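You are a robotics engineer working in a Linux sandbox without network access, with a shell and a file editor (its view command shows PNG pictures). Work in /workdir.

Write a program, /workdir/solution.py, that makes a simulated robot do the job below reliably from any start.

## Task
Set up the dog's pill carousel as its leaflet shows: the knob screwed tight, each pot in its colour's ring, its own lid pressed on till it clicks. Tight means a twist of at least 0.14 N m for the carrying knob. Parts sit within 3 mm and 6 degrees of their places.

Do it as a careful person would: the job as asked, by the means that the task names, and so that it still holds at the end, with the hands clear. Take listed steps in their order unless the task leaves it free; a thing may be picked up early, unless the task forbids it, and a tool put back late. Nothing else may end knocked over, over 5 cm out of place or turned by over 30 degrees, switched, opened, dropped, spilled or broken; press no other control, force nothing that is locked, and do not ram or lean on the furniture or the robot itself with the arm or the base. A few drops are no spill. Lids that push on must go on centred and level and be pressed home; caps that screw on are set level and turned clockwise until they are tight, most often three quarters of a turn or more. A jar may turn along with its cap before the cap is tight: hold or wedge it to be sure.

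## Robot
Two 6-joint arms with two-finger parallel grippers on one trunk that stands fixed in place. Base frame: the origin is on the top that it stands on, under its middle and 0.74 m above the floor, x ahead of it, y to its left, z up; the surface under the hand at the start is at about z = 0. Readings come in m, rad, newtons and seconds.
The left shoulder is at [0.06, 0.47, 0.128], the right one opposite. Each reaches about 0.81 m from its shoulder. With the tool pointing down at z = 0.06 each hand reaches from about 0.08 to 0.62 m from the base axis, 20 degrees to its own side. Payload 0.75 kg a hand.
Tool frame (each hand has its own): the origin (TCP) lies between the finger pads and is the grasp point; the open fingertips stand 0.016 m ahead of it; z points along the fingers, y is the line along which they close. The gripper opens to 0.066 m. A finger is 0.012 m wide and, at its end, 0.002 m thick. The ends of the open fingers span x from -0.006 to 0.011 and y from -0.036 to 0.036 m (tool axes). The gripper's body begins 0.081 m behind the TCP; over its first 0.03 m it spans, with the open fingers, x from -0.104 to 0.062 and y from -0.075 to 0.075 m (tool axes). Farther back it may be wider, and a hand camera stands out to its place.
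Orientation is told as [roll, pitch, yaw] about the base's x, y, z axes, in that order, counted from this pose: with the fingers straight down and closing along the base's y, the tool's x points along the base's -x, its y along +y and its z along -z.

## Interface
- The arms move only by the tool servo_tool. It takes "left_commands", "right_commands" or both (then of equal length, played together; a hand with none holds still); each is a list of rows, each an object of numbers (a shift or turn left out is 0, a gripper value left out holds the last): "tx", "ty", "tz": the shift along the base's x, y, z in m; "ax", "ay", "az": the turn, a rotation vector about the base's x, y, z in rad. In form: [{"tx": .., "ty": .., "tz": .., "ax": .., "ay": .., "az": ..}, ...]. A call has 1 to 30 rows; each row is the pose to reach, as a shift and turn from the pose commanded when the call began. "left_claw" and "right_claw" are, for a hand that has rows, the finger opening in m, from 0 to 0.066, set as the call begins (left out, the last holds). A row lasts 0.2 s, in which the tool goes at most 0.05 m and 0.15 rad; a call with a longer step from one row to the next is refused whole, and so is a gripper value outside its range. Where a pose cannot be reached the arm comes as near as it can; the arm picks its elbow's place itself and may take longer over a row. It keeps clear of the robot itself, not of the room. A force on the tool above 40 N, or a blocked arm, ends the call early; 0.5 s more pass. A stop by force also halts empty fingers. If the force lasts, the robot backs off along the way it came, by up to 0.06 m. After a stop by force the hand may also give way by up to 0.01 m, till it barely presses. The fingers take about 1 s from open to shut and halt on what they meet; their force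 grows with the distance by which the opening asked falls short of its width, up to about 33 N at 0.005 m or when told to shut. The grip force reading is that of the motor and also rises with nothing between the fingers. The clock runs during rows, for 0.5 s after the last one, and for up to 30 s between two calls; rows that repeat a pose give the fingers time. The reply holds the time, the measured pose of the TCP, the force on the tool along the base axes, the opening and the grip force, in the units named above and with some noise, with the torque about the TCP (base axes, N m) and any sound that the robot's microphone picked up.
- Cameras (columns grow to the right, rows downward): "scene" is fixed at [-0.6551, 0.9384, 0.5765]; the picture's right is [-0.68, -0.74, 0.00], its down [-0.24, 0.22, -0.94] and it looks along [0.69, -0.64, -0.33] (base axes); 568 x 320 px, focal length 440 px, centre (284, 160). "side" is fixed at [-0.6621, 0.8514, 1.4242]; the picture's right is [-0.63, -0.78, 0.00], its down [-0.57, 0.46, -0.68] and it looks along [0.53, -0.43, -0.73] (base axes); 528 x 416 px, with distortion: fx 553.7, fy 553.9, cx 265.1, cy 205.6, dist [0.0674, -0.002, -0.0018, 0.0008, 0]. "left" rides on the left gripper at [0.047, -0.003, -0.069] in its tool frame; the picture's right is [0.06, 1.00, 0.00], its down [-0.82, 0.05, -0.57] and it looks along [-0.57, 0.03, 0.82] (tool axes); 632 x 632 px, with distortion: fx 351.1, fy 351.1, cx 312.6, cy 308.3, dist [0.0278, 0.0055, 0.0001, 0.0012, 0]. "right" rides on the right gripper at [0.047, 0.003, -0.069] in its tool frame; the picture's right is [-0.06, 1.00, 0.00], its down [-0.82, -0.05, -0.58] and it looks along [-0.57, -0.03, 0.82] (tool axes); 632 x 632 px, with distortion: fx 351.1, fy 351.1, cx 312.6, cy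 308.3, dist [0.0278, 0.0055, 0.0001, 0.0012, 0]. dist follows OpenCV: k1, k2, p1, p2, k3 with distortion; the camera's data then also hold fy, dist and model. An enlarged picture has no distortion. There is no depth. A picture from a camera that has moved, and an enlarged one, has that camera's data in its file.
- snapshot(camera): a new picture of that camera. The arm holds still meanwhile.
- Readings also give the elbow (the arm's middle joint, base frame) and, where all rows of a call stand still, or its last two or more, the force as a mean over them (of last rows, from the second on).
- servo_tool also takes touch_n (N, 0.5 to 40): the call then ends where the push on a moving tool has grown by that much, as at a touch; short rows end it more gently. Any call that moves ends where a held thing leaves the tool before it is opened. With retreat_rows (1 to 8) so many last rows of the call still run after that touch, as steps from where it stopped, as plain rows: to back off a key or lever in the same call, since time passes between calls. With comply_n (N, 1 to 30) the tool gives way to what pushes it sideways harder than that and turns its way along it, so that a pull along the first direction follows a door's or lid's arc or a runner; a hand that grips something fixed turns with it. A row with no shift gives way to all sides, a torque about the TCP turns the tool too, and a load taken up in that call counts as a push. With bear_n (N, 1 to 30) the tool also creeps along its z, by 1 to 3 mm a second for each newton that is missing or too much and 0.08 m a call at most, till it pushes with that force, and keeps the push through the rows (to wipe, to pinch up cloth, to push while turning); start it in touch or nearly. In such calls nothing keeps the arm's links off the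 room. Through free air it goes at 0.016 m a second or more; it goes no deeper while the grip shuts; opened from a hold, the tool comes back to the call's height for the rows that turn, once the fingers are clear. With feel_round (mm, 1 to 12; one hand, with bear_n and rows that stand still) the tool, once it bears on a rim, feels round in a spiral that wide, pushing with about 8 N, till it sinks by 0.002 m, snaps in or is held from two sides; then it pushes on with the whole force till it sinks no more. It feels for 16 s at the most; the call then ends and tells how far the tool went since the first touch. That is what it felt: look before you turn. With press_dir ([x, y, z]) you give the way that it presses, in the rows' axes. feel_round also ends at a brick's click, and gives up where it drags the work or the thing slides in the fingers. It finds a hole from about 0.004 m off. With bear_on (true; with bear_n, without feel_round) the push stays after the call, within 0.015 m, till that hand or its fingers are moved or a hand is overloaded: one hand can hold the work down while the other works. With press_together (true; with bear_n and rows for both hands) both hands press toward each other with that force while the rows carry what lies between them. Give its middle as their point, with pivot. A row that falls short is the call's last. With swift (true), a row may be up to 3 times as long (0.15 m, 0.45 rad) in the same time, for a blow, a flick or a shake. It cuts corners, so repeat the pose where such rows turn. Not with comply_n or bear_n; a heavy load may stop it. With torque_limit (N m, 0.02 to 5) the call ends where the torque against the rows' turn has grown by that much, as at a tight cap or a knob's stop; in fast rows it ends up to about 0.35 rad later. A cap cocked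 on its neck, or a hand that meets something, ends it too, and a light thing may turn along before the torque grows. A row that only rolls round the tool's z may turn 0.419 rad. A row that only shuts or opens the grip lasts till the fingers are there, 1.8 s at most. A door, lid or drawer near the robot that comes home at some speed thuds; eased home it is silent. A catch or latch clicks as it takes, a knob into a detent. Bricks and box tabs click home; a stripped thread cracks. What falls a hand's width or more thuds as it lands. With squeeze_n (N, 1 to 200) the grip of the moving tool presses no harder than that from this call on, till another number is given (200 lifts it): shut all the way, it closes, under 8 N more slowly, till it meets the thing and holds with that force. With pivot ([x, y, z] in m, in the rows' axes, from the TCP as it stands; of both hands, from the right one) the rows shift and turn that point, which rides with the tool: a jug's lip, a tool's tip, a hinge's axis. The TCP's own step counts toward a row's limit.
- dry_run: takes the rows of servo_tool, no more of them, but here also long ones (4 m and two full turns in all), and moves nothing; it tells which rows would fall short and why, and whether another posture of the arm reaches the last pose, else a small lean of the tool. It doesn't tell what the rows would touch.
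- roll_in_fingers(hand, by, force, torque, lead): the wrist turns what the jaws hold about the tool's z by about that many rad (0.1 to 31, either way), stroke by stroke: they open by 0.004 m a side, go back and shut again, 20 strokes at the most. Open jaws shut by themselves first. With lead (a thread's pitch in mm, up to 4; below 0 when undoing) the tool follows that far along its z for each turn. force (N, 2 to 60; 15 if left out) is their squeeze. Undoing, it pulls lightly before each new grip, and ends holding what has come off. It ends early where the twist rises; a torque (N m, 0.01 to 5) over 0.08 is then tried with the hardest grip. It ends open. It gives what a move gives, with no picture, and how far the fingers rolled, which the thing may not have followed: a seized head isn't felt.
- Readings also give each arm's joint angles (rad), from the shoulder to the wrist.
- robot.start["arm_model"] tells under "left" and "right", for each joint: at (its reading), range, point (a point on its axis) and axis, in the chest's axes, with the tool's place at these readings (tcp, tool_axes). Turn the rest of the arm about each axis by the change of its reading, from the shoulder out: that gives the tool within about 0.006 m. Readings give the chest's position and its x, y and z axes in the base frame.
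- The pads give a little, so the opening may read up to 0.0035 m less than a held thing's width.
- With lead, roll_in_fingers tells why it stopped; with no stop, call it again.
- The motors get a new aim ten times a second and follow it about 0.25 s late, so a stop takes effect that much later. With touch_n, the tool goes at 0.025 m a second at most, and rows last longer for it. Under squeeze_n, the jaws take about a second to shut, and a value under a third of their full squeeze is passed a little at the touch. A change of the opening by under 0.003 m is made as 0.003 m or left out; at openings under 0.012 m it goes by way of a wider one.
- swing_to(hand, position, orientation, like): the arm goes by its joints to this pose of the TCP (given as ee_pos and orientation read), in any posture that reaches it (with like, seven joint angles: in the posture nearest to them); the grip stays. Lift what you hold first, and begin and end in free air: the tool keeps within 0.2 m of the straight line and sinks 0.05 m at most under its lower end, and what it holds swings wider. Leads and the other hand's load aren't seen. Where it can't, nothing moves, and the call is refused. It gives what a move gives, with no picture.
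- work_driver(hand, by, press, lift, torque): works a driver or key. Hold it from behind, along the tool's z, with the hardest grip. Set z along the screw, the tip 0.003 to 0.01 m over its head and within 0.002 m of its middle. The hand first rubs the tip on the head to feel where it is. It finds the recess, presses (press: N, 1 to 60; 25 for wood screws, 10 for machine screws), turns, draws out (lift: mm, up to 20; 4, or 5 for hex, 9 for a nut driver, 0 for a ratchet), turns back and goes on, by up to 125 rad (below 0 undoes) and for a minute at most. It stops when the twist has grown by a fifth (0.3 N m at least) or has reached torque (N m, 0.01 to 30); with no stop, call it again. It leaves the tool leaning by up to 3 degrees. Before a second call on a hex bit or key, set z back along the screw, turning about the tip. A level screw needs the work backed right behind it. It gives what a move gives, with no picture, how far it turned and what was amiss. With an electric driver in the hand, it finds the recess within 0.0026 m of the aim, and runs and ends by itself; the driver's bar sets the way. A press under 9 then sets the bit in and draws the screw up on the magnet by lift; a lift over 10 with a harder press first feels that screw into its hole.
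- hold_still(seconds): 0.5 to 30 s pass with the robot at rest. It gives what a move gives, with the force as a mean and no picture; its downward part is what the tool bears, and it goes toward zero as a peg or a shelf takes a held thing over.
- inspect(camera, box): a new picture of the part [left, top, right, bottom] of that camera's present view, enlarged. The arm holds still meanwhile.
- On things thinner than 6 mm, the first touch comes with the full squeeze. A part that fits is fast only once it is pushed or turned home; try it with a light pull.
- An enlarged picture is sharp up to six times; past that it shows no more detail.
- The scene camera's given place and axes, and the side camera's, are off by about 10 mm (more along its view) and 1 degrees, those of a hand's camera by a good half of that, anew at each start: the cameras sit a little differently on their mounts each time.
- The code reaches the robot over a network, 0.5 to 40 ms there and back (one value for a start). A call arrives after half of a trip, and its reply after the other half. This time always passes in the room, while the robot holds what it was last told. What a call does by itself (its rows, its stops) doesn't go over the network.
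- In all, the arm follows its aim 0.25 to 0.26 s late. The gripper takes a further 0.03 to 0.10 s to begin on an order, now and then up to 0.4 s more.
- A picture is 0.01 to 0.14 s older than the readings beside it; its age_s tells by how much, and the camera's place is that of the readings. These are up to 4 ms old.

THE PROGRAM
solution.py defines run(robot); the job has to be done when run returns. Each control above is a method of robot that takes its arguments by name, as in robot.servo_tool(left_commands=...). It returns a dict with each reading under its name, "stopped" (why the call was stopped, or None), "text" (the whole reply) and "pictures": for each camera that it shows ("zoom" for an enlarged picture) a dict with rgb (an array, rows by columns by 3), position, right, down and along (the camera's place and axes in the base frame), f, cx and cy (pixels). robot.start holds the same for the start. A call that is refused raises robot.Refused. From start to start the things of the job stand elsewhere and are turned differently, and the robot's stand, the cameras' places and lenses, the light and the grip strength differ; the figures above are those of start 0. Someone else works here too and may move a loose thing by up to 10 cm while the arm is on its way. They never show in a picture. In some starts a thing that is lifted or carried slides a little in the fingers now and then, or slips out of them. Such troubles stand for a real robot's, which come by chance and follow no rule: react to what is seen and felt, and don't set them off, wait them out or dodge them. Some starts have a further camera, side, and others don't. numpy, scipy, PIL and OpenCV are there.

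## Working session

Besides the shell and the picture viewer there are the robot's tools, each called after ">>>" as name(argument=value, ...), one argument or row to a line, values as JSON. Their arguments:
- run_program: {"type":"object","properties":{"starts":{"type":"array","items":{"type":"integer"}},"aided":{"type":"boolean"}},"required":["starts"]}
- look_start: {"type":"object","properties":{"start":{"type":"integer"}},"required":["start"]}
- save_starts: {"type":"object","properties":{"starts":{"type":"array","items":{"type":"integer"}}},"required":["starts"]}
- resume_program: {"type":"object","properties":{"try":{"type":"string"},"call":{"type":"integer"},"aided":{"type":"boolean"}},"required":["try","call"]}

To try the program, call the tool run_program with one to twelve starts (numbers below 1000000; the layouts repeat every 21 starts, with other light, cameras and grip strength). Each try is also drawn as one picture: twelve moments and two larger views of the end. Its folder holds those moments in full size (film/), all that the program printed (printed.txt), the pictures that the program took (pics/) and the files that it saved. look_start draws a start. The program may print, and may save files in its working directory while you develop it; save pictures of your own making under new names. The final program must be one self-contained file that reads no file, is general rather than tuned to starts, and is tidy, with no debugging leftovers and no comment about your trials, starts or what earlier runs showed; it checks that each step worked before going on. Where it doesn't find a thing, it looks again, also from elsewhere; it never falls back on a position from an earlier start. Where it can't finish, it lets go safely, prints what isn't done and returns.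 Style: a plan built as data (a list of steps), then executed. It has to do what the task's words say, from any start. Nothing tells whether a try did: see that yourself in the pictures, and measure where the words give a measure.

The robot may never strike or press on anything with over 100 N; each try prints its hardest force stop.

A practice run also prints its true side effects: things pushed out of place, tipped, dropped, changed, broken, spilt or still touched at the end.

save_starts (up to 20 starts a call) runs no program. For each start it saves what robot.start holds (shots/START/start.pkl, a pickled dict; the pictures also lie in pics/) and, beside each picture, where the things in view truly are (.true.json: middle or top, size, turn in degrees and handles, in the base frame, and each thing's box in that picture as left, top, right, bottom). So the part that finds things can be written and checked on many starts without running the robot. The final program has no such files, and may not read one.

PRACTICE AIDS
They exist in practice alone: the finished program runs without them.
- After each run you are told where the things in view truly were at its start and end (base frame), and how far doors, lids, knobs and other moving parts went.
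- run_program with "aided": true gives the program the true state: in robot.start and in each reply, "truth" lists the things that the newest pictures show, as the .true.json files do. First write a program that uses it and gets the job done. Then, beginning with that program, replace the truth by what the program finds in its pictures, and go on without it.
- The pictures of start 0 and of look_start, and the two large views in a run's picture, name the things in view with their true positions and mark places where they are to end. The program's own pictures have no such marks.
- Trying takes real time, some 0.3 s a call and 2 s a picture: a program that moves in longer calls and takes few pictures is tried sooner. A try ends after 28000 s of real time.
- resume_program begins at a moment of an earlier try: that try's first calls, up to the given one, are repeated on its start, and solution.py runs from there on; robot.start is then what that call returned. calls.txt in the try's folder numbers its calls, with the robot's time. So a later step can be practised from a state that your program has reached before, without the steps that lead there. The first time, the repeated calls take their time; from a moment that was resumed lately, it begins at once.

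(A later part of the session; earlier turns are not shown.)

View /workdir/dev/t.png

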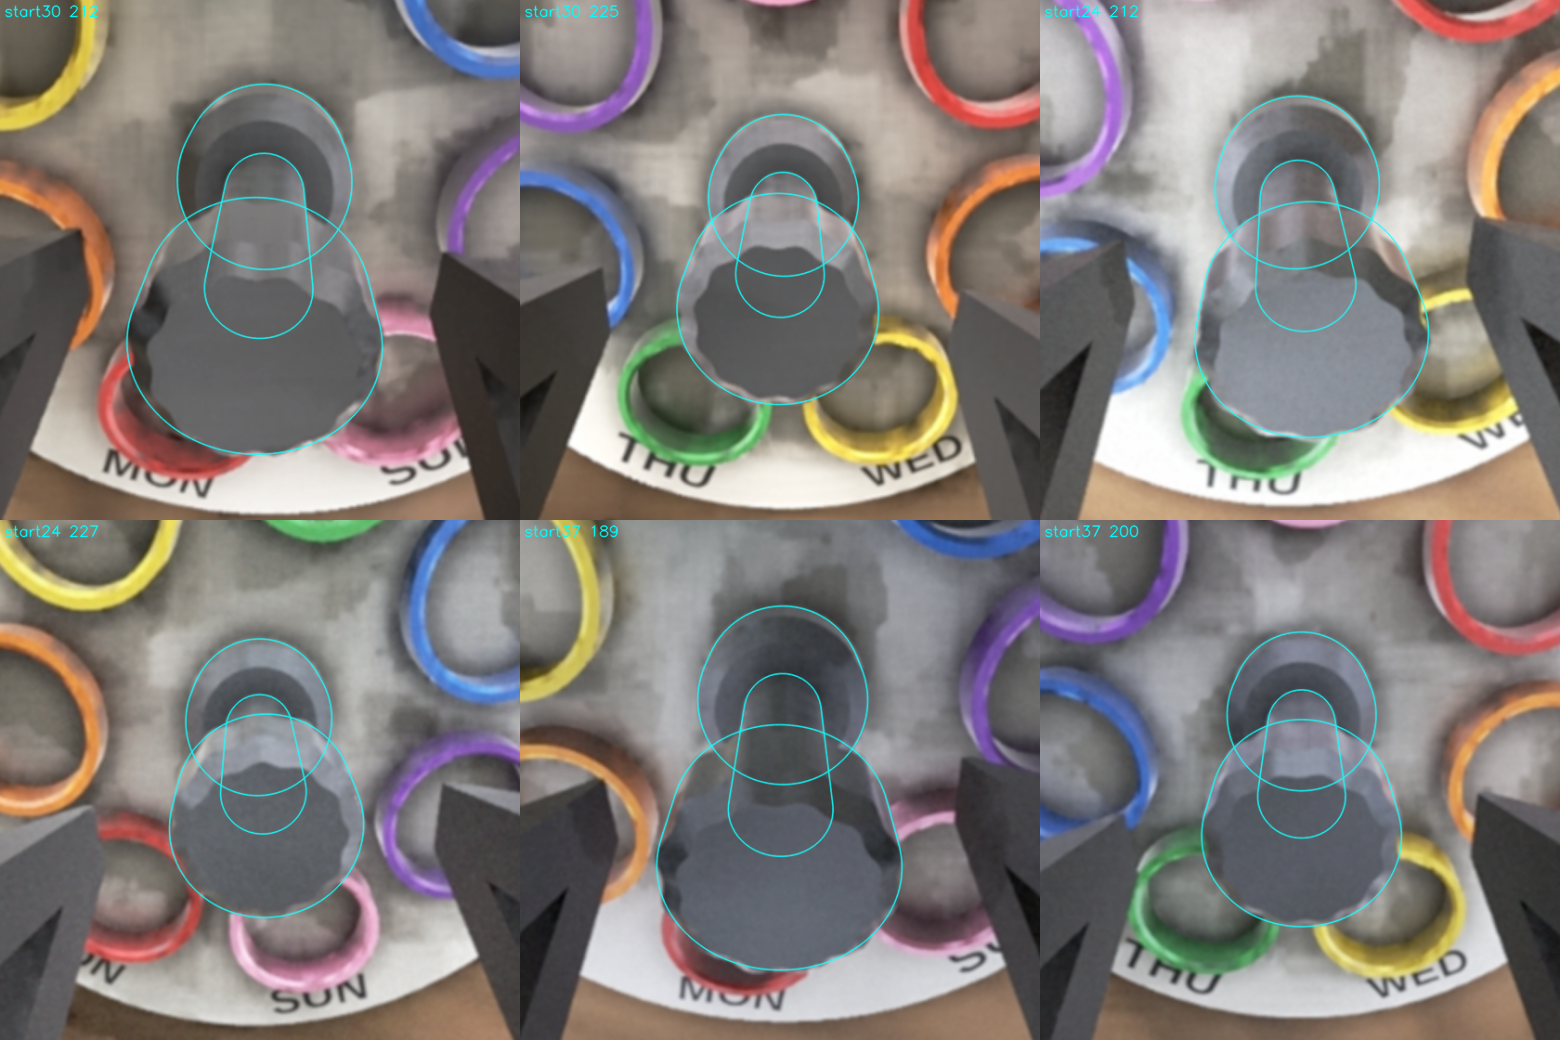

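```bash
cd /workdir; wc -l src/*; cat src/p1_head* src/p2_vision*
```

```text
  222 src/p1_head.py
  233 src/p2_vision.py
  299 src/p3_arm.py
  209 src/p4_bench.py
  209 src/p5_job.py
  271 src/p6_hands.py
  339 src/p7_steps.py
 1782 total
"""Set up a seven-day pill carousel: screw the knob on, seat the pots, press the lids on.

The arms are soft and their readings are off by several degrees, so each arm first calibrates
itself by looking at the carousel's base. Every later grasp and insertion is then steered by
fitting the outlines of the parts, which are all solids of revolution, to the hand camera's picture.
Units are metres, radians and newtons; poses are 4 x 4 matrices.
"""
from collections import namedtuple
from contextlib import suppress
from dataclasses import dataclass, field
from itertools import chain

import cv2
import numpy as np
from scipy.optimize import least_squares
from scipy.spatial.transform import Rotation


class Trouble(Exception):
    """A step did not go as planned."""


# ------------------------------------------------------------------------------ geometry

UP = np.array([0.0, 0.0, 1.0])
FINGERS_DOWN = np.diag([-1.0, 1.0, -1.0])
YAWS = np.arange(-np.pi, np.pi, np.pi / 18)
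inv = np.linalg.inv
norm = np.linalg.norm


def turn(vector):
    return Rotation.from_rotvec(vector).as_matrix()


def turn_vector(matrix):
    return Rotation.from_matrix(matrix).as_rotvec()


def about(axis, angle):
    """Rotation matrices about the x (0), y (1) or z (2) axis, for any array of angles."""
    i, j = (axis + 1) % 3, (axis + 2) % 3
    matrix = np.zeros(np.shape(angle) + (3, 3))
    matrix[..., axis, axis] = 1
    matrix[..., i, i] = matrix[..., j, j] = np.cos(angle)
    matrix[..., j, i] = np.sin(angle)
    matrix[..., i, j] = -np.sin(angle)
    return matrix


def pose(position=(0, 0, 0), rotation=np.eye(3)):
    matrix = np.zeros(np.broadcast_shapes(np.shape(position)[:-1], np.shape(rotation)[:-2]) + (4, 4))
    matrix[..., :3, :3], matrix[..., :3, 3], matrix[..., 3, 3] = rotation, position, 1
    return matrix


def twist(six):
    """The pose given by a shift and a rotation vector."""
    return pose(six[:3], turn(six[3:]))


def untwist(matrix):
    return np.concatenate([matrix[..., :3, 3], turn_vector(matrix[..., :3, :3])], -1)


def steps(start, goals):
    """The shifts and turns, along and about the base's axes, that lead from one pose to others."""
    return np.c_[goals[:, :3, 3] - start[:3, 3], turn_vector(goals[:, :3, :3] @ start[:3, :3].T)]


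def placed(matrix, points):
    return points @ np.swapaxes(matrix[..., :3, :3], -1, -2) + matrix[..., None, :3, 3]


def raised(matrix, height):
    return pose(UP * height) @ matrix


def unit(vector):
    return vector / norm(vector)


def heading(vector):
    return np.arctan2(vector[1], vector[0])


def wrap(angle):
    return (angle + np.pi) % (2 * np.pi) - np.pi


def swing(start, end):
    """The shortest rotation that takes one unit vector to another."""
    return Rotation.align_vectors([end], [start])[0].as_matrix()


def tilt(matrix):
    """How far a pose's z axis is from pointing up."""
    return np.arccos(np.clip(matrix[2, 2], -1, 1))


def level(matrix):
    """The nearest pose that stands upright on the table."""
    return pose(matrix[:3, 3] * [1, 1, 0], about(2, heading(matrix[:3, 0])))


def hand_axes(yaw, lean):
    """Tool axes with the fingers closing level; lean > 0 draws the tips back towards the camera's side."""
    return about(2, yaw) @ about(1, lean) @ FINGERS_DOWN


# ------------------------------------------------------------------------------ the parts

COLOURS = ("red", "orange", "yellow", "green", "blue", "purple", "pink")
# Each colour's range of hue, that range where the picture is overexposed, and its least saturation.
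LOOKS = {"red": ((-12, 10), (-12, 10), 0.55), "orange": ((10, 35), (10, 50), 0.68), "yellow": ((37, 70), (50, 70), 0.5),
         "green": ((80, 170), (80, 170), 0.35), "blue": ((200, 243), (190, 243), 0.42),
         "purple": ((248, 300), (248, 292), 0.35), "pink": ((305, 348), (292, 348), 0.25)}

# A part is a list of convex pieces, each a profile of (height, radius) from its underside up.
BASE_RADIUS, BASE_TOP, RING_TOP, RING_CIRCLE, STUD_TOP = 0.106, 0.02, 0.032, 0.061, 0.032
DISC = [(0.0054, 0.1047), (0.0067, BASE_RADIUS), (0.0182, BASE_RADIUS), (BASE_TOP, 0.1042)]
RING = [(BASE_TOP, 0.0218), (RING_TOP, 0.0218)]
FLUTED_HEAD = [(0.0575, 0.0076), (0.0634, 0.0158), (0.076, 0.0158), (0.0788, 0.013)]
SHAPES = {
    "pot": [[(0, 0.0174), (0.0006, 0.018), (0.033, 0.018), (0.034, 0.017)]],
    "lid": [[(0, 0.0212), (0.011, 0.0212), (0.0121, 0.0201)]],
    "knob": [[(0, 0.0178), (0.0096, 0.018), (0.0136, 0.014)], [(0.0136, 0.008), (0.0575, 0.008)], FLUTED_HEAD],
}
HEIGHT = {kind: pieces[-1][-1][0] for kind, pieces in SHAPES.items()}
RADIUS = {kind: max(r for piece in pieces for _, r in piece) for kind, pieces in SHAPES.items()}

Solid = namedtuple("Solid", "pose profile colour")


def ring_pose(colour):
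    """Where a colour's ring is on the base; the days run clockwise."""
    angle = np.pi / 2 - COLOURS.index(colour) * 2 * np.pi / len(COLOURS)
    return pose([RING_CIRCLE * np.cos(angle), RING_CIRCLE * np.sin(angle), 0])


def base_solids(where=np.eye(4)):
    return [Solid(where, DISC, "white")] + [Solid(where @ ring_pose(c), RING, c) for c in COLOURS]


def part_solids(kind, colour, where=np.eye(4)):
    return [Solid(where, profile, colour) for profile in SHAPES[kind]]


def shifted(matrix, solids):
    return [solid._replace(pose=matrix @ solid.pose) for solid in solids]


def bounds(solid):
    """Bottom, top and radius of the cylinder that encloses a solid."""
    return solid.profile[0][0], solid.profile[-1][0], max(r for _, r in solid.profile)


def rim_points(profile, count):
    angle = np.linspace(0, 2 * np.pi, count, endpoint=False)
    return np.vstack([np.c_[r * np.cos(angle), r * np.sin(angle), np.full(count, z)] for z, r in profile])


def distance_to(solid, points):
    """Signed distance of points from the cylinder that encloses a solid."""
    bottom, top, radius = bounds(solid)
    local = (points - solid.pose[:3, 3]) @ solid.pose[:3, :3]
    out = np.hypot(local[..., 0], local[..., 1]) - radius
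    beyond = np.maximum(bottom - local[..., 2], local[..., 2] - top)
    return np.hypot(np.maximum(out, 0), np.maximum(beyond, 0)) + np.minimum(np.maximum(out, beyond), 0)


def hides(solid, eye, points):
    """Which points lie behind or inside a solid's cylinder, as seen from the eye."""
    bottom, top, radius = bounds(solid)
    start = (eye - solid.pose[:3, 3]) @ solid.pose[:3, :3]
    ray = (points - eye) @ solid.pose[:3, :3] + 1e-12
    a, b = (ray[:, :2] ** 2).sum(1), ray[:, :2] @ start[:2]
    root = np.sqrt(np.maximum(b * b - a * (start[:2] @ start[:2] - radius ** 2), 0))
    ends = (np.array([[bottom], [top]]) - start[2]) / ray[:, 2]
    enter = np.maximum(np.maximum((-b - root) / a, ends.min(0)), 0)
    leave = np.minimum(np.minimum((-b + root) / a, ends.max(0)), 0.995)
    return enter < leave


# ------------------------------------------------------------------------------ the hand

OPEN = 0.066
TIP = np.array([0.0025, 0.0, 0.016])
# A finger's sections in the tool frame: z, least x, greatest x, thickness.
FINGER = [(0.016, -0.006, 0.011, 0.003), (-0.03, -0.014, 0.019, 0.02), (-0.081, -0.022, 0.027, 0.028)]
# Boxes in the tool frame: the gripper's body, the bracket behind it, the camera and the wrist.
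HAND_BOXES = [((-0.035, -0.075, -0.111), (0.04, 0.075, -0.081)), ((-0.13, -0.025, -0.15), (-0.035, 0.025, -0.092)),
              ((0.035, -0.02, -0.111), (0.062, 0.02, -0.069)), ((-0.04, -0.04, -0.22), (0.04, 0.04, -0.111))]


def finger_points(opening, side, depths, flare=0.0):
    """Points on one finger (side is +1 or -1) in the tool frame; flare adds a margin that grows from the tip up."""
    z, low, high, thick = np.array(FINGER[::-1]).T
    low, high, thick = (edge + way * flare * (TIP[2] - z) for edge, way in ((low, -1), (high, 1), (thick, 1)))
    return np.array([(x, side * (opening / 2 + y), depth) for depth in depths
                     for x in np.linspace(np.interp(depth, z, low), np.interp(depth, z, high), 3)
                     for y in (0, np.interp(depth, z, thick))])


def box_points(low, high):
    axes = [np.linspace(a, b, 2 + int((b - a) / 0.028)) for a, b in zip(low, high)]
    points = np.stack(np.meshgrid(*axes), -1).reshape(-1, 3)
    return points[(np.isclose(points, low) | np.isclose(points, high)).any(1)]


BODY_POINTS = np.vstack([box_points(*box) for box in HAND_BOXES])


def both_fingers(opening):
    depths = (0.016, 0.008, 0, -0.01, -0.02, -0.03, -0.045, -0.06)
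    return np.vstack([finger_points(opening, side, depths, 0.07) for side in (1, -1)])


def lowest(tools, points):
    """The height of the lowest of these points of the hand, at each tool pose."""
    return placed(tools, points)[..., 2].min(-1)

# ------------------------------------------------------------------------------ seeing

Fit = namedtuple("Fit", "pose information support count")


class View:
    """A hand camera's picture, sorted by colour, with the pose from which it was taken."""

    def __init__(self, picture):
        self.focal = np.array([picture["f"], picture.get("fy", picture["f"])], float)
        self.centre = np.array([picture["cx"], picture["cy"]], float)
        self.distortion = np.array(picture.get("dist", np.zeros(5)), float)
        self.image = cv2.GaussianBlur(picture["rgb"].astype(np.float32) / 255, (0, 0), 0.7)
        self.size = np.array(self.image.shape[1::-1])
        self.pose = camera_pose(picture)
        self.fingers = self.explained = np.zeros(self.image.shape[:2], np.uint8)
        hue, saturation, value = cv2.split(cv2.cvtColor(self.image, cv2.COLOR_RGB2HSV))
        masks = {colour: tint(colour, hue, saturation, value) > LOOKS[colour][2] for colour in COLOURS}
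        masks["table"] = (hue > 12) & (hue < 38) & (saturation > 0.3) & ~masks["orange"]
        masks["white"] = (saturation < 0.25) & (value > 0.3)
        masks["grey"] = (saturation < 0.3) & (value > 0.06)
        self.value = value
        self.masks = {name: mask.astype(np.uint8) for name, mask in masks.items()}

    def distort(self, local):
        """Pixels of points that are given in the camera's own frame."""
        depth = np.maximum(local[..., 2], 1e-3)
        x, y = np.clip(local[..., 0] / depth, -9, 9), np.clip(local[..., 1] / depth, -9, 9)
        k1, k2, p1, p2, k3 = self.distortion
        r2 = np.minimum(x * x + y * y, 3)
        gain = 1 + r2 * (k1 + r2 * (k2 + r2 * k3))
        bent = np.stack([x * gain + 2 * p1 * x * y + p2 * (r2 + 2 * x * x),
                         y * gain + p1 * (r2 + 2 * y * y) + 2 * p2 * x * y], -1)
        return bent * self.focal + self.centre

    def local(self, points):
        return (points - self.pose[:3, 3]) @ self.pose[:3, :3]

    def pixels(self, points):
        return self.distort(self.local(points))

    def on_plane(self, pixels, height):
        """Where the rays through the pixels meet the level plane at that height."""
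        matrix = np.array([[self.focal[0], 0, self.centre[0]], [0, self.focal[1], self.centre[1]], [0, 0, 1]])
        flat = cv2.undistortPoints(np.reshape(pixels, (-1, 1, 2)).astype(float), matrix, self.distortion)[:, 0]
        rays = np.c_[flat, np.ones(len(flat))] @ self.pose[:3, :3].T
        return self.pose[:3, 3] + rays * ((height - self.pose[2, 3]) / np.minimum(rays[:, 2:], -1e-3))

    @staticmethod
    def sample(image, pixels, outside=0):
        pixels = np.asarray(pixels, np.float32)
        flat = pixels if pixels.ndim == 3 else pixels[None]
        smooth = cv2.INTER_NEAREST if image.dtype == np.uint8 else cv2.INTER_LINEAR
        values = cv2.remap(image, flat, None, smooth, borderMode=cv2.BORDER_CONSTANT, borderValue=(outside,) * 3)
        return values if pixels.ndim == 3 else values[0]

    def shows(self, points):
        """Which points are within the picture and not behind a finger."""
        return self.sample(self.fingers, self.pixels(points), outside=1) == 0

    def shadow(self, clouds, margin=0):
        """A mask of the convex hulls of these clouds of points."""
        mask = np.zeros(self.image.shape[:2], np.uint8)
        for cloud in clouds:
            local = self.local(cloud)
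            local = local[local[:, 2] > 0.004]
            if len(local) > 2:
                cv2.fillConvexPoly(mask, cv2.convexHull(self.distort(local).round().astype(np.int32)), 1)
        return cv2.dilate(mask, round_kernel(margin)) if margin else mask

    def silhouette(self, solids, margin=0):
        return self.shadow([placed(s.pose, rim_points(s.profile, 32)) for s in solids], margin)

    def outline(self, solid):
        """Points along a solid's outline, with their outward normals in the picture."""
        points = placed(solid.pose, rim_points(solid.profile, 120))
        local = self.local(points)
        ahead = local[:, 2] > 0.01
        if ahead.sum() < 30:
            return np.zeros((0, 3)), np.zeros((0, 2))
        points, flat = points[ahead], local[ahead, :2] / local[ahead, 2:] * self.focal
        hull = cv2.convexHull(flat.astype(np.float32), returnPoints=False)[:, 0]
        hull = np.r_[hull, hull[0]]
        length = np.r_[0, np.cumsum(norm(np.diff(flat[hull], axis=0), axis=1))]
        count = int(np.clip(length[-1] / 3, 24, 600))
        along = (np.arange(count) + 0.5) * length[-1] / count
        k = np.searchsorted(length, along) - 1
        share = ((along - length[k]) / (length[k + 1] - length[k]))[:, None]
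        first, second = points[hull[k]], points[hull[k + 1]]
        tangent = self.pixels(second) - self.pixels(first)
        normal = np.c_[tangent[:, 1], -tangent[:, 0]] / np.maximum(norm(tangent, axis=1), 1e-9)[:, None]
        return first * (1 - share) + second * share, normal

    def edges(self, pixels, normals, colour, reach):
        """Along each normal, the nearest edge that has this colour on its inner side only."""
        steps = np.arange(-reach - 4, reach + 4.01, 0.5)
        lines = pixels[:, None] + normals[:, None] * steps[None, :, None]
        shade = self.sample(self.image, lines)
        slope = np.pad(norm(shade[:, 2:] - shade[:, :-2], axis=2), ((0, 0), (1, 1)))
        hidden = self.sample(self.fingers, lines, outside=1)
        i = np.arange(8, len(steps) - 8)
        good = slope[:, i] >= np.maximum.reduce([slope[:, i + k] for k in range(-4, 5)])
        good &= (slope[:, i] > 0.025) & (hidden[:, i - 4] + hidden[:, i + 6] == 0)
        if colour in COLOURS:
            strength = tint(colour, *cv2.split(cv2.cvtColor(shade, cv2.COLOR_RGB2HSV)))
            inner = np.maximum(strength[:, i - 3], strength[:, i - 5])
            outer = np.minimum(strength[:, i + 4], strength[:, i + 7])
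            least = LOOKS[colour][2]
            good &= (inner > np.maximum(0.6 * least, outer + 0.08)) & ((outer < least) | (reach < 4))
        else:
            inner = self.sample(self.masks[colour], lines)
            outer = self.sample(self.masks["table"], lines) if colour == "white" else 1 - inner
            differs = outer[:, i + 4] + outer[:, i + 6] == 2
            if colour == "grey":
                differs |= shade[:, i + 4, 1] > 1.3 * shade[:, i - 4, 1]
            good &= (inner[:, i - 3] + inner[:, i - 5] > 0) & differs
        rows = np.arange(len(pixels))
        best = np.where(good, np.abs(steps[i]), np.inf).argmin(1)
        before, peak, after = (slope[rows, i[best] + k] for k in (-1, 0, 1))
        offset = steps[i[best]] + 0.25 * (before - after) / np.minimum(before - 2 * peak + after, -1e-9)
        return pixels + normals * offset[:, None], good[rows, best]

    def match(self, solids, others, reach):
        """Pair the visible outline points of the solids with edges.

        Returns the points, their normals, the edges, how many pixels off they may be, each one's share
        in the verdict (a long outline does not outvote the short ones), and how many points were visible.
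        """
        pairs, count, votes = [(np.zeros((0, 3)), np.zeros((0, 2)), np.zeros((0, 2)), np.zeros(0), np.zeros(0))], 0, 1e-9
        for solid in solids:
            points, normals = self.outline(solid)
            if not len(points):
                continue
            pixels = self.pixels(points)
            seen = self.sample(self.fingers, pixels + 3 * normals, outside=1) == 0
            behind = points + (points - self.pose[:3, 3]) * 2
            for other in solids + others:
                if other is not solid and other.profile != DISC:
                    alike = other.colour == solid.colour
                    seen &= ~hides(other, self.pose[:3, 3], behind if alike else points)
            if seen.any():
                rough = 0.0007 if solid.profile == FLUTED_HEAD else 0.00025
                leeway = max(1, rough * self.focal[0] / norm(points.mean(0) - self.pose[:3, 3]))
                edge, found = self.edges(pixels[seen], normals[seen], solid.colour, round(reach + leeway - 1))
                vote = min(1, 50 / seen.sum())
                pairs.append((points[seen][found], normals[seen][found], edge[found],
                              np.full(found.sum(), leeway), np.full(found.sum(), vote)))
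                count, votes = count + seen.sum(), votes + vote * seen.sum()
        points, normals, edges, leeway, shares = (np.concatenate(column) for column in zip(*pairs))
        return points, normals, edges, leeway, shares / votes, count

    def fit(self, solids, guess, doubt, search, others=()):
        """Move a body (solids in its own frame) from the guess until its outline lies on the picture's edges.

        doubt holds the guess's standard deviations along and about the body's axes, search is how far
        away (m) edges are first looked for, and others are known solids that may hide the body.
        """
        where, weight = guess, np.asarray(doubt, float) ** -2
        first = np.clip(search * self.focal[0] / norm(self.local(guess[:3, 3])), 2, 60)
        reaches = [first] + [r for r in (40, 27, 18, 12, 8, 5, 3) if r <= first] + [2, 2]
        for reach in reaches:
            points, normals, edges, leeway, shares, count = self.match(shifted(where, solids), list(others), reach)
            if len(points) < 6:
                return Fit(guess, np.zeros((6, 6)), 0.0, count)
            points, scale = placed(inv(where), points), np.maximum(leeway / 2, reach / 4)
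            for _ in range(5):
                local = self.local(placed(where, points))
                miss = ((self.distort(local) - edges) * normals).sum(1)
                pull = normals * self.focal
                pull = np.c_[pull, -(pull * local[:, :2]).sum(1) / local[:, 2]] / local[:, 2:]
                pull = pull @ self.pose[:3, :3].T @ where[:3, :3]
                jacobian = np.c_[pull, np.cross(points, pull)]
                weighted = jacobian.T / (4 * (scale ** 2 + miss ** 2))
                information = weighted @ jacobian
                slope = weighted @ miss + weight * untwist(inv(guess) @ where)
                where = where @ twist(-np.linalg.solve(information + np.diag(weight), slope))
        return Fit(where, information, shares[np.abs(miss) < leeway].sum(), count)

    def brightness(self, where, height, radius):
        """Brightness at the visible points of a circle round a body's axis."""
        points = placed(where, rim_points([(height, radius)], 36))
        return self.sample(self.value, self.pixels(points))[self.shows(points)]

    def blobs(self, colour, ignore):
        """Filled outlines of the patches of a colour, leaving out what lies in the mask."""
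        mask = cv2.morphologyEx(self.masks[colour] & (1 - (ignore | self.fingers)), cv2.MORPH_OPEN, round_kernel(1))
        mask = cv2.morphologyEx(mask, cv2.MORPH_CLOSE, round_kernel(2))
        for contour in cv2.findContours(mask, cv2.RETR_EXTERNAL, cv2.CHAIN_APPROX_SIMPLE)[0]:
            if cv2.contourArea(contour) > 100:
                yield cv2.drawContours(np.zeros_like(mask), [contour], 0, 1, -1)

    def search_base(self):
        """The level pose at which the pattern of seven coloured rings best matches the picture."""
        cell, pad = 0.004, 16
        xs, ys = np.arange(-0.1, 0.7, cell), np.arange(-0.5, 0.5, cell)
        pixels = self.pixels(np.stack(np.meshgrid(xs, ys, [(BASE_TOP + RING_TOP) / 2]), -1)[:, :, 0])
        spot, disc = (round_kernel(round(r / cell)).astype(np.float32) for r in (0.024, BASE_RADIUS))
        band = round_kernel(round(0.14 / cell)).astype(np.float32) - np.pad(disc, round(0.14 / cell) - len(disc) // 2)

        def share(name, kernel):
            return cv2.filter2D(self.sample(self.masks[name], pixels).astype(np.float32), -1, kernel / kernel.sum())

        maps = {colour: np.pad(np.minimum(share(colour, spot), 0.45), pad) for colour in COLOURS}
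        on_table = np.minimum(share("table", band) / 0.3, 1) * (share("table", disc) < 0.25)
        best = (-1, None)
        for yaw in np.arange(0, 2 * np.pi, 0.07):
            score = 0
            for colour, found in maps.items():
                j, i = pad + np.round(about(2, yaw) @ ring_pose(colour)[:3, 3] / cell).astype(int)[:2]
                score = score + found[i:i + len(ys), j:j + len(xs)]
            score = score * on_table
            i, j = np.unravel_index(score.argmax(), score.shape)
            if score[i, j] > best[0]:
                best = (score[i, j], pose([xs[j], ys[i], 0], about(2, yaw)))
        return best[1] if best[0] > 0.8 else None


def tint(colour, hue, saturation, value):
    """How strongly pixels show a colour, allowing for the way in which overexposure shifts and bleaches it."""
    glare = np.clip((value - 0.92) / 0.06, 0, 1)
    low, high = (usual + glare * (bright - usual) for usual, bright in zip(*LOOKS[colour][:2]))
    return (saturation + glare * np.minimum(saturation, 0.15)) * ((hue - low) % 360 < high - low) * (value > 0.06)


def round_kernel(radius):
    return cv2.getStructuringElement(cv2.MORPH_ELLIPSE, (2 * radius + 1, 2 * radius + 1))


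def camera_pose(picture):
    axes = np.c_[picture["right"], picture["down"], picture["along"]]
    return pose(picture["position"], Rotation.from_matrix(axes).as_matrix())
```

```bash
cd /workdir; cat src/p3_arm*
```

```text
# ------------------------------------------------------------------------------ the arms

ROW_KEYS = ("tx", "ty", "tz", "ax", "ay", "az")
MOST_ROWS = 30
MOST_LEAD = 0.06
FINEST = np.array([0.0008, 0.0008, 0.001, 0.002, 0.002, 0.004])
# Joint ranges used in planning; shoulder and elbow are counted from the stretched, upright arm.
JOINT_LOW = np.array([-2.9, -1.2, 0.22, -2.2, 0.25, -2.95])
JOINT_HIGH = np.array([2.9, 1.38, 2.82, 2.2, 2.14, 2.95])
JOINT_STIFFNESS = np.array([430, 430, 150, 55, 55, 25])
# An arm's errors: six joint offsets, the camera's shift and turn on its mount, three sag factors.
ERROR_MEAN = np.r_[np.zeros(12), 0.005, 0.005, 0.004]
ERROR_DOUBT = np.r_[0.025, 0.012, 0.015, 0.04, 0.04, 0.04, 0.004, 0.004, 0.008, 0.008, 0.008, 0.008, 0.008, 0.004, 0.003]


class Arm:
    """One arm. Poses and joint angles are true ones, corrected for the arm's errors, unless called read."""

    def __init__(self, robot, side):
        self.robot, self.side, self.reply = robot, side, robot.start
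        model = robot.start["arm_model"][side]
        shoulder, elbow, wrist = (np.array(model["point"][k]) for k in (1, 3, 5))
        self.shoulder = shoulder + robot.start["chest position"]
        self.lengths = norm(elbow - shoulder), norm(wrist - elbow), norm(model["tcp"] - wrist)
        self.inward = -np.sign(self.shoulder[1])
        self.guard = Solid(pose(self.shoulder * [1, 1, 0] + [0.004, 0, 0]), [(-0.1, 0.111), (0.08, 0.111)], None)
        self.mount = inv(self.read_pose()) @ camera_pose(robot.start["pictures"][side])
        self.errors = ERROR_MEAN.copy()
        self.calibrated = False
        self.opening = OPEN
        self.load = self.in_hand = self.span = None
        self.heard = ""
        # A joint rests off its command: by lead under the arm's weight, give or take band for its friction.
        self.command = self.read_q
        self.lead = np.zeros(6)
        self.band = np.array([0.003, 0.006, 0.003, 0.001, 0.001, 0.002])
        self.way = np.zeros(6)

    # ---- kinematics

    def links(self, q):
        """Axes of the upper arm, forearm, wrist and tool; the z axis of each points along it."""
        upper = about(2, q[..., 0]) @ about(1, q[..., 1])
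        fore = upper @ about(1, q[..., 2])
        wrist = fore @ about(2, q[..., 3]) @ about(1, q[..., 4])
        return upper, fore, wrist, wrist @ about(2, q[..., 5])

    def forward(self, q):
        upper, fore, _, tool = self.links(q)
        return pose(self.shoulder + sum(link[..., 2] * size for link, size in zip((upper, fore, tool), self.lengths)), tool)

    def inverse(self, tool):
        """Joint angles for tool poses, with the elbow up; a pose too far away gives a stretched elbow."""
        upper, fore, hand = self.lengths
        wrist = tool[..., :3, 3] - tool[..., :3, 2] * hand - self.shoulder
        waist = np.arctan2(wrist[..., 1], wrist[..., 0])
        elbow = np.arccos(np.clip(((wrist ** 2).sum(-1) - upper ** 2 - fore ** 2) / (2 * upper * fore), -1, 0.985))
        shoulder = (np.arctan2(np.hypot(wrist[..., 0], wrist[..., 1]), wrist[..., 2])
                    - np.arctan2(fore * np.sin(elbow), upper + fore * np.cos(elbow)))
        rest = np.swapaxes(about(2, waist) @ about(1, shoulder + elbow), -1, -2) @ tool[..., :3, :3]
        return np.stack([waist, shoulder, elbow, np.arctan2(rest[..., 1, 2], rest[..., 0, 2]),
                         np.arccos(np.clip(rest[..., 2, 2], -1, 1)), np.arctan2(rest[..., 2, 1], -rest[..., 2, 0])], -1)

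    def reaches(self, tool):
        q = self.inverse(tool) - self.errors[:6]
        return ((q > JOINT_LOW) & (q < JOINT_HIGH)).all(-1)

    def guard_gap(self, tools, points):
        """How far these points of the hand stay from the zone round the arm's foot that the robot will not enter."""
        return distance_to(self.guard, placed(self.forward(self.inverse(tools) - self.errors[:6]), points)).min(-1)

    def correction(self, q, errors):
        """What has to be added to joint readings: their offsets and the sag under the arm's weight."""
        upper, fore, wrist, tool = self.links(q)
        hand = np.cross(tool[..., 2], -UP)
        sag = np.zeros(q.shape)
        sag[..., 2] = errors[12] * ((np.cross(fore[..., 2], -UP) + 0.2 * hand) * upper[..., 1]).sum(-1)
        sag[..., 3] = errors[13] * (hand * fore[..., 2]).sum(-1)
        sag[..., 4] = errors[14] * (hand * wrist[..., 1]).sum(-1)
        return errors[:6] + sag

    def true_camera(self, read_q, errors):
        return self.forward(read_q + self.correction(read_q, errors)) @ self.mount @ twist(errors[6:12])

    def read_pose(self):
        rotation = Rotation.from_euler("xyz", self.reply[f"{self.side}_orientation"]).as_matrix()
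        return pose(self.reply[f"{self.side}_ee_pos"], rotation @ FINGERS_DOWN)

    @property
    def read_q(self):
        return self.inverse(self.read_pose())

    @property
    def q(self):
        return self.read_q + self.correction(self.read_q, self.errors)

    @property
    def pose(self):
        return self.forward(self.q)

    @property
    def camera(self):
        """The camera's pose in the tool frame."""
        return self.mount @ twist(self.errors[6:12])

    @property
    def width(self):
        return self.reply[f"{self.side}_grip_width"]

    @property
    def holding(self):
        return self.load is not None and self.width > self.span - 0.007

    @property
    def torque(self):
        """The twist about the upright that the hand meets."""
        return self.reply[f"{self.side}_moment"][2]

    # ---- looking

    def look(self):
        """A picture from this hand, with the fingers masked; view.tool is the tool's pose at that moment."""
        view = View(self.robot.snapshot(camera=self.side)["pictures"][self.side])
        view.read_q = self.inverse(view.pose @ inv(self.mount))
        view.pose = self.true_camera(view.read_q, self.errors)
        view.tool = view.pose @ inv(self.camera)
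        depths = np.linspace(FINGER[0][0], FINGER[-1][0], 12)
        fingers = [placed(view.tool, finger_points(self.width, side, depths)) for side in (1, -1)]
        view.fingers = view.shadow(fingers, 4 if self.calibrated else 12)
        log('  pic', _dump(None, self.side))
        return view

    # ---- moving

    def servo(self, commands, **options):
        """Play a list of joint commands in one call. Returns why it ended early, or None."""
        rows = steps(self.forward(self.command), self.forward(np.asarray(commands)))
        options[f"{self.side}_commands"] = [dict(zip(ROW_KEYS, map(float, row))) for row in rows]
        self.reply = self.robot.servo_tool(**options)
        stopped = self.reply["stopped"] or next((why for key, why in self.reply.items() if "out of reach" in key), None)
        self.command = self.read_q + self.lead if stopped else commands[-1]
        self.heard += f" {self.reply.get('heard', '')}"
        if self.reply.get('heard') or stopped: log('  !!', self.side, self.reply['clock'], self.reply.get('heard'), str(stopped)[:110], self.read_q.round(2))
        return stopped

    def spaced(self, path, step):
        """Evenly spaced joint positions along a path, at most step (m) and three times that (rad) apart."""
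        fine = np.vstack([np.linspace(a, b, 8, endpoint=False) for a, b in zip(path, path[1:])] + [path[-1:]])
        tools = self.forward(fine)
        moves = untwist(inv(tools[:-1]) @ tools[1:])
        length = np.r_[0, np.cumsum(np.maximum(norm(moves[:, :3], axis=1), norm(moves[:, 3:], axis=1) / 3) + 1e-9)]
        marks = np.linspace(0, length[-1], int(np.ceil(length[-1] / step)) + 1)
        return np.stack([np.interp(marks, length, joint) for joint in fine.T], -1)

    def follow(self, path, step=0.032, free=True):
        """Go through true joint positions, leading each joint by its friction in the way it has to go.

        A move that ends in free air shows how far the joints fall short, and the leads are adjusted by that.
        """
        path = np.atleast_2d(path)
        path = self.spaced(np.vstack([self.read_q, path - self.correction(path, self.errors)]), step)
        ways, anchor, way = [], path[0], np.zeros(6)
        for q in path[1:]:
            moving = np.abs(q - anchor) > FINEST
            way, anchor = np.where(moving, np.sign(q - anchor), way), np.where(moving, q, anchor)
            ways.append(way)
        commands = path[1:] + self.lead + self.band * np.array(ways)
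        self.play(np.vstack([commands, commands[-1:]]))
        if free:
            short = path[-1] - self.read_q
            turned = (way * self.way < 0) & (np.abs(path[-1] - path[0]).max() < 0.05)
            self.band = np.clip(self.band + turned * np.clip(0.2 * (way * short - 0.001), -0.002, 0.001), 0, 0.015)
            lead = self.command - self.read_q - self.band * way
            self.lead = np.clip(0.25 * self.lead + 0.75 * lead, -MOST_LEAD, MOST_LEAD)
            if np.abs(self.lead).max() > 0.035: log('  lead', self.lead.round(3))
        self.way = np.where(way != 0, way, self.way)

    def play(self, commands):
        """Send joint commands in as many calls as they need, with no row longer than is allowed."""
        rows = [self.command]
        for command in commands:
            rows.extend(self.spaced(np.array([rows[-1], command]), 0.045)[1:])
        for first in range(1, len(rows), MOST_ROWS):
            stopped = self.servo(rows[first:first + MOST_ROWS])
            if stopped:
                raise Trouble(f"the {self.side} arm was stopped: {stopped}")

    def reset(self):
        """Command the present pose outright; after a stop, the command is not known otherwise."""
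        self.command = self.read_q + self.lead
        goal = self.forward(self.command)
        angles = Rotation.from_matrix(goal[:3, :3] @ FINGERS_DOWN).as_euler("xyz")
        with suppress(self.robot.Refused):
            self.reply = self.robot.swing_to(hand=self.side, position=goal[:3, 3].tolist(), orientation=angles.tolist(),
                                             like=self.reply[f"{self.side}_joint angles"])

    def miss(self, goal):
        """How far the fingertips are from where they are to be; a turn counts with a lever of 5 cm."""
        error = untwist(inv(goal @ pose(TIP)) @ self.pose @ pose(TIP))
        return max(norm(error[:3]), 0.05 * norm(error[3:5]))

    def settle(self, goal, within, tries=6):
        """Correct the tool's pose in free air until it is that near the goal; tells whether it got there."""
        for _ in range(tries):
            if self.miss(goal) < within:
                return True
            self.follow(self.inverse(goal))
        return self.miss(goal) < within

    def slide(self, goal, step=0.01, free=True):
        """Move the tool along a straight line."""
        start = self.pose
        shift, rotation = goal[:3, 3] - start[:3, 3], turn_vector(goal[:3, :3] @ start[:3, :3].T)
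        shares = np.linspace(0, 1, 3 + int(norm(shift) / 0.01 + norm(rotation) / 0.05))[1:, None]
        tools = pose(start[:3, 3] + shares * shift, turn(shares * rotation) @ start[:3, :3])
        self.follow(self.inverse(tools), step, free)

    def press(self, force):
        """Bear straight down on what the tool touches, by leading each joint for the torque that it lacks."""
        felt = np.r_[self.reply[f"{self.side}_contact_force"], self.reply[f"{self.side}_moment"]]
        levers = steps(self.forward(self.read_q), self.forward(self.read_q + 1e-5 * np.eye(6))) / 1e-5
        change = levers @ (felt - [0, 0, force, 0, 0, 0]) / JOINT_STIFFNESS
        self.play(self.command + np.outer([0.5, 1, 1], change))

    def sink(self, force):
        """Bear down until the tool goes no deeper."""
        for _ in range(6):
            before = self.pose[2, 3]
            self.press(force)
            if before - self.pose[2, 3] < 0.0006:
                return

    def feel_in(self):
        """Feel round on a rim until the held thing drops in."""
        self.servo([self.command] * 4, bear_n=12, feel_round=4, press_dir=[0, 0, -1])

    def lower_to_touch(self):
        """Creep down until something is met."""
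        self.servo([self.command] * 15, bear_n=5, press_dir=[0, 0, -1])
        self.reset()

    def relax(self):
        """Stop pushing, but stay in touch."""
        self.play([self.inverse(raised(self.forward(self.read_q + self.lead), -0.0007))] * 2)

    def claw(self, opening, **options):
        """Set the fingers' opening, with the arm at rest, and wait until they are there."""
        if abs(opening - self.opening) > 0.001:
            self.opening = float(opening)
            self.servo([self.command] * 4, **{f"{self.side}_claw": self.opening}, **options)

    def grip(self, span):
        """Shut the fingers; tells whether they met something of that width."""
        self.claw(0, squeeze_n=200)
        self.span = span
        return abs(self.width - span + 0.0015) < 0.004


def solve_errors(arm, sightings):
    """The arm's errors that best explain its sightings of the base, each (read joints, base as seen, weights).

    The base may have been moved between two sightings, so breaks in the series are tried as well.
    Returns the errors, the base's last pose and the mean squared misfit.
    """
    joints, seen, weights = (np.array(column) for column in zip(*sightings))

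    def solve(breaks, errors):
        period = np.searchsorted(sorted(breaks), np.arange(len(seen)), side="right")
        found = arm.true_camera(joints, errors) @ seen
        rough = np.array([found[period == k][0] for k in range(len(breaks) + 1)])
        start = np.r_[errors, np.c_[rough[:, :2, 3], np.arctan2(rough[:, 1, 0], rough[:, 0, 0])].ravel()]

        def bases(x):
            flat = x[len(errors):].reshape(-1, 3)
            return pose(flat * [1, 1, 0], about(2, flat[:, 2]))

        def misfit(x):
            gaps = untwist(inv(arm.true_camera(joints, x[:len(errors)]) @ seen) @ bases(x)[period])
            return np.r_[(weights @ gaps[..., None]).ravel(), (x[:len(errors)] - ERROR_MEAN) / ERROR_DOUBT]

        best = least_squares(misfit, start, x_scale=0.01, loss="soft_l1", f_scale=2, max_nfev=30)
        return best.cost + 15 * len(breaks), best.x[:len(errors)], bases(best.x)[-1], breaks, np.mean(best.fun ** 2)

    best = solve([], arm.errors)
    while best[4] > 3 and len(best[3]) < min(2, len(seen) - 1):
        other = min((solve(best[3] + [k], ERROR_MEAN) for k in range(1, len(seen)) if k not in best[3]),
                    key=lambda solution: solution[0])
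        if other[0] >= best[0]:
            break
        best = other
    return best[1], best[2], best[4]


def sighting(view, fit):
    """What solve_errors needs to know about one fit of the base."""
    spread = inv(fit.information + np.eye(6)) + np.diag([2e-4] * 3 + [1e-3] * 3) ** 2
    return view.read_q, inv(view.pose) @ fit.pose, np.linalg.cholesky(inv(spread)).T
```

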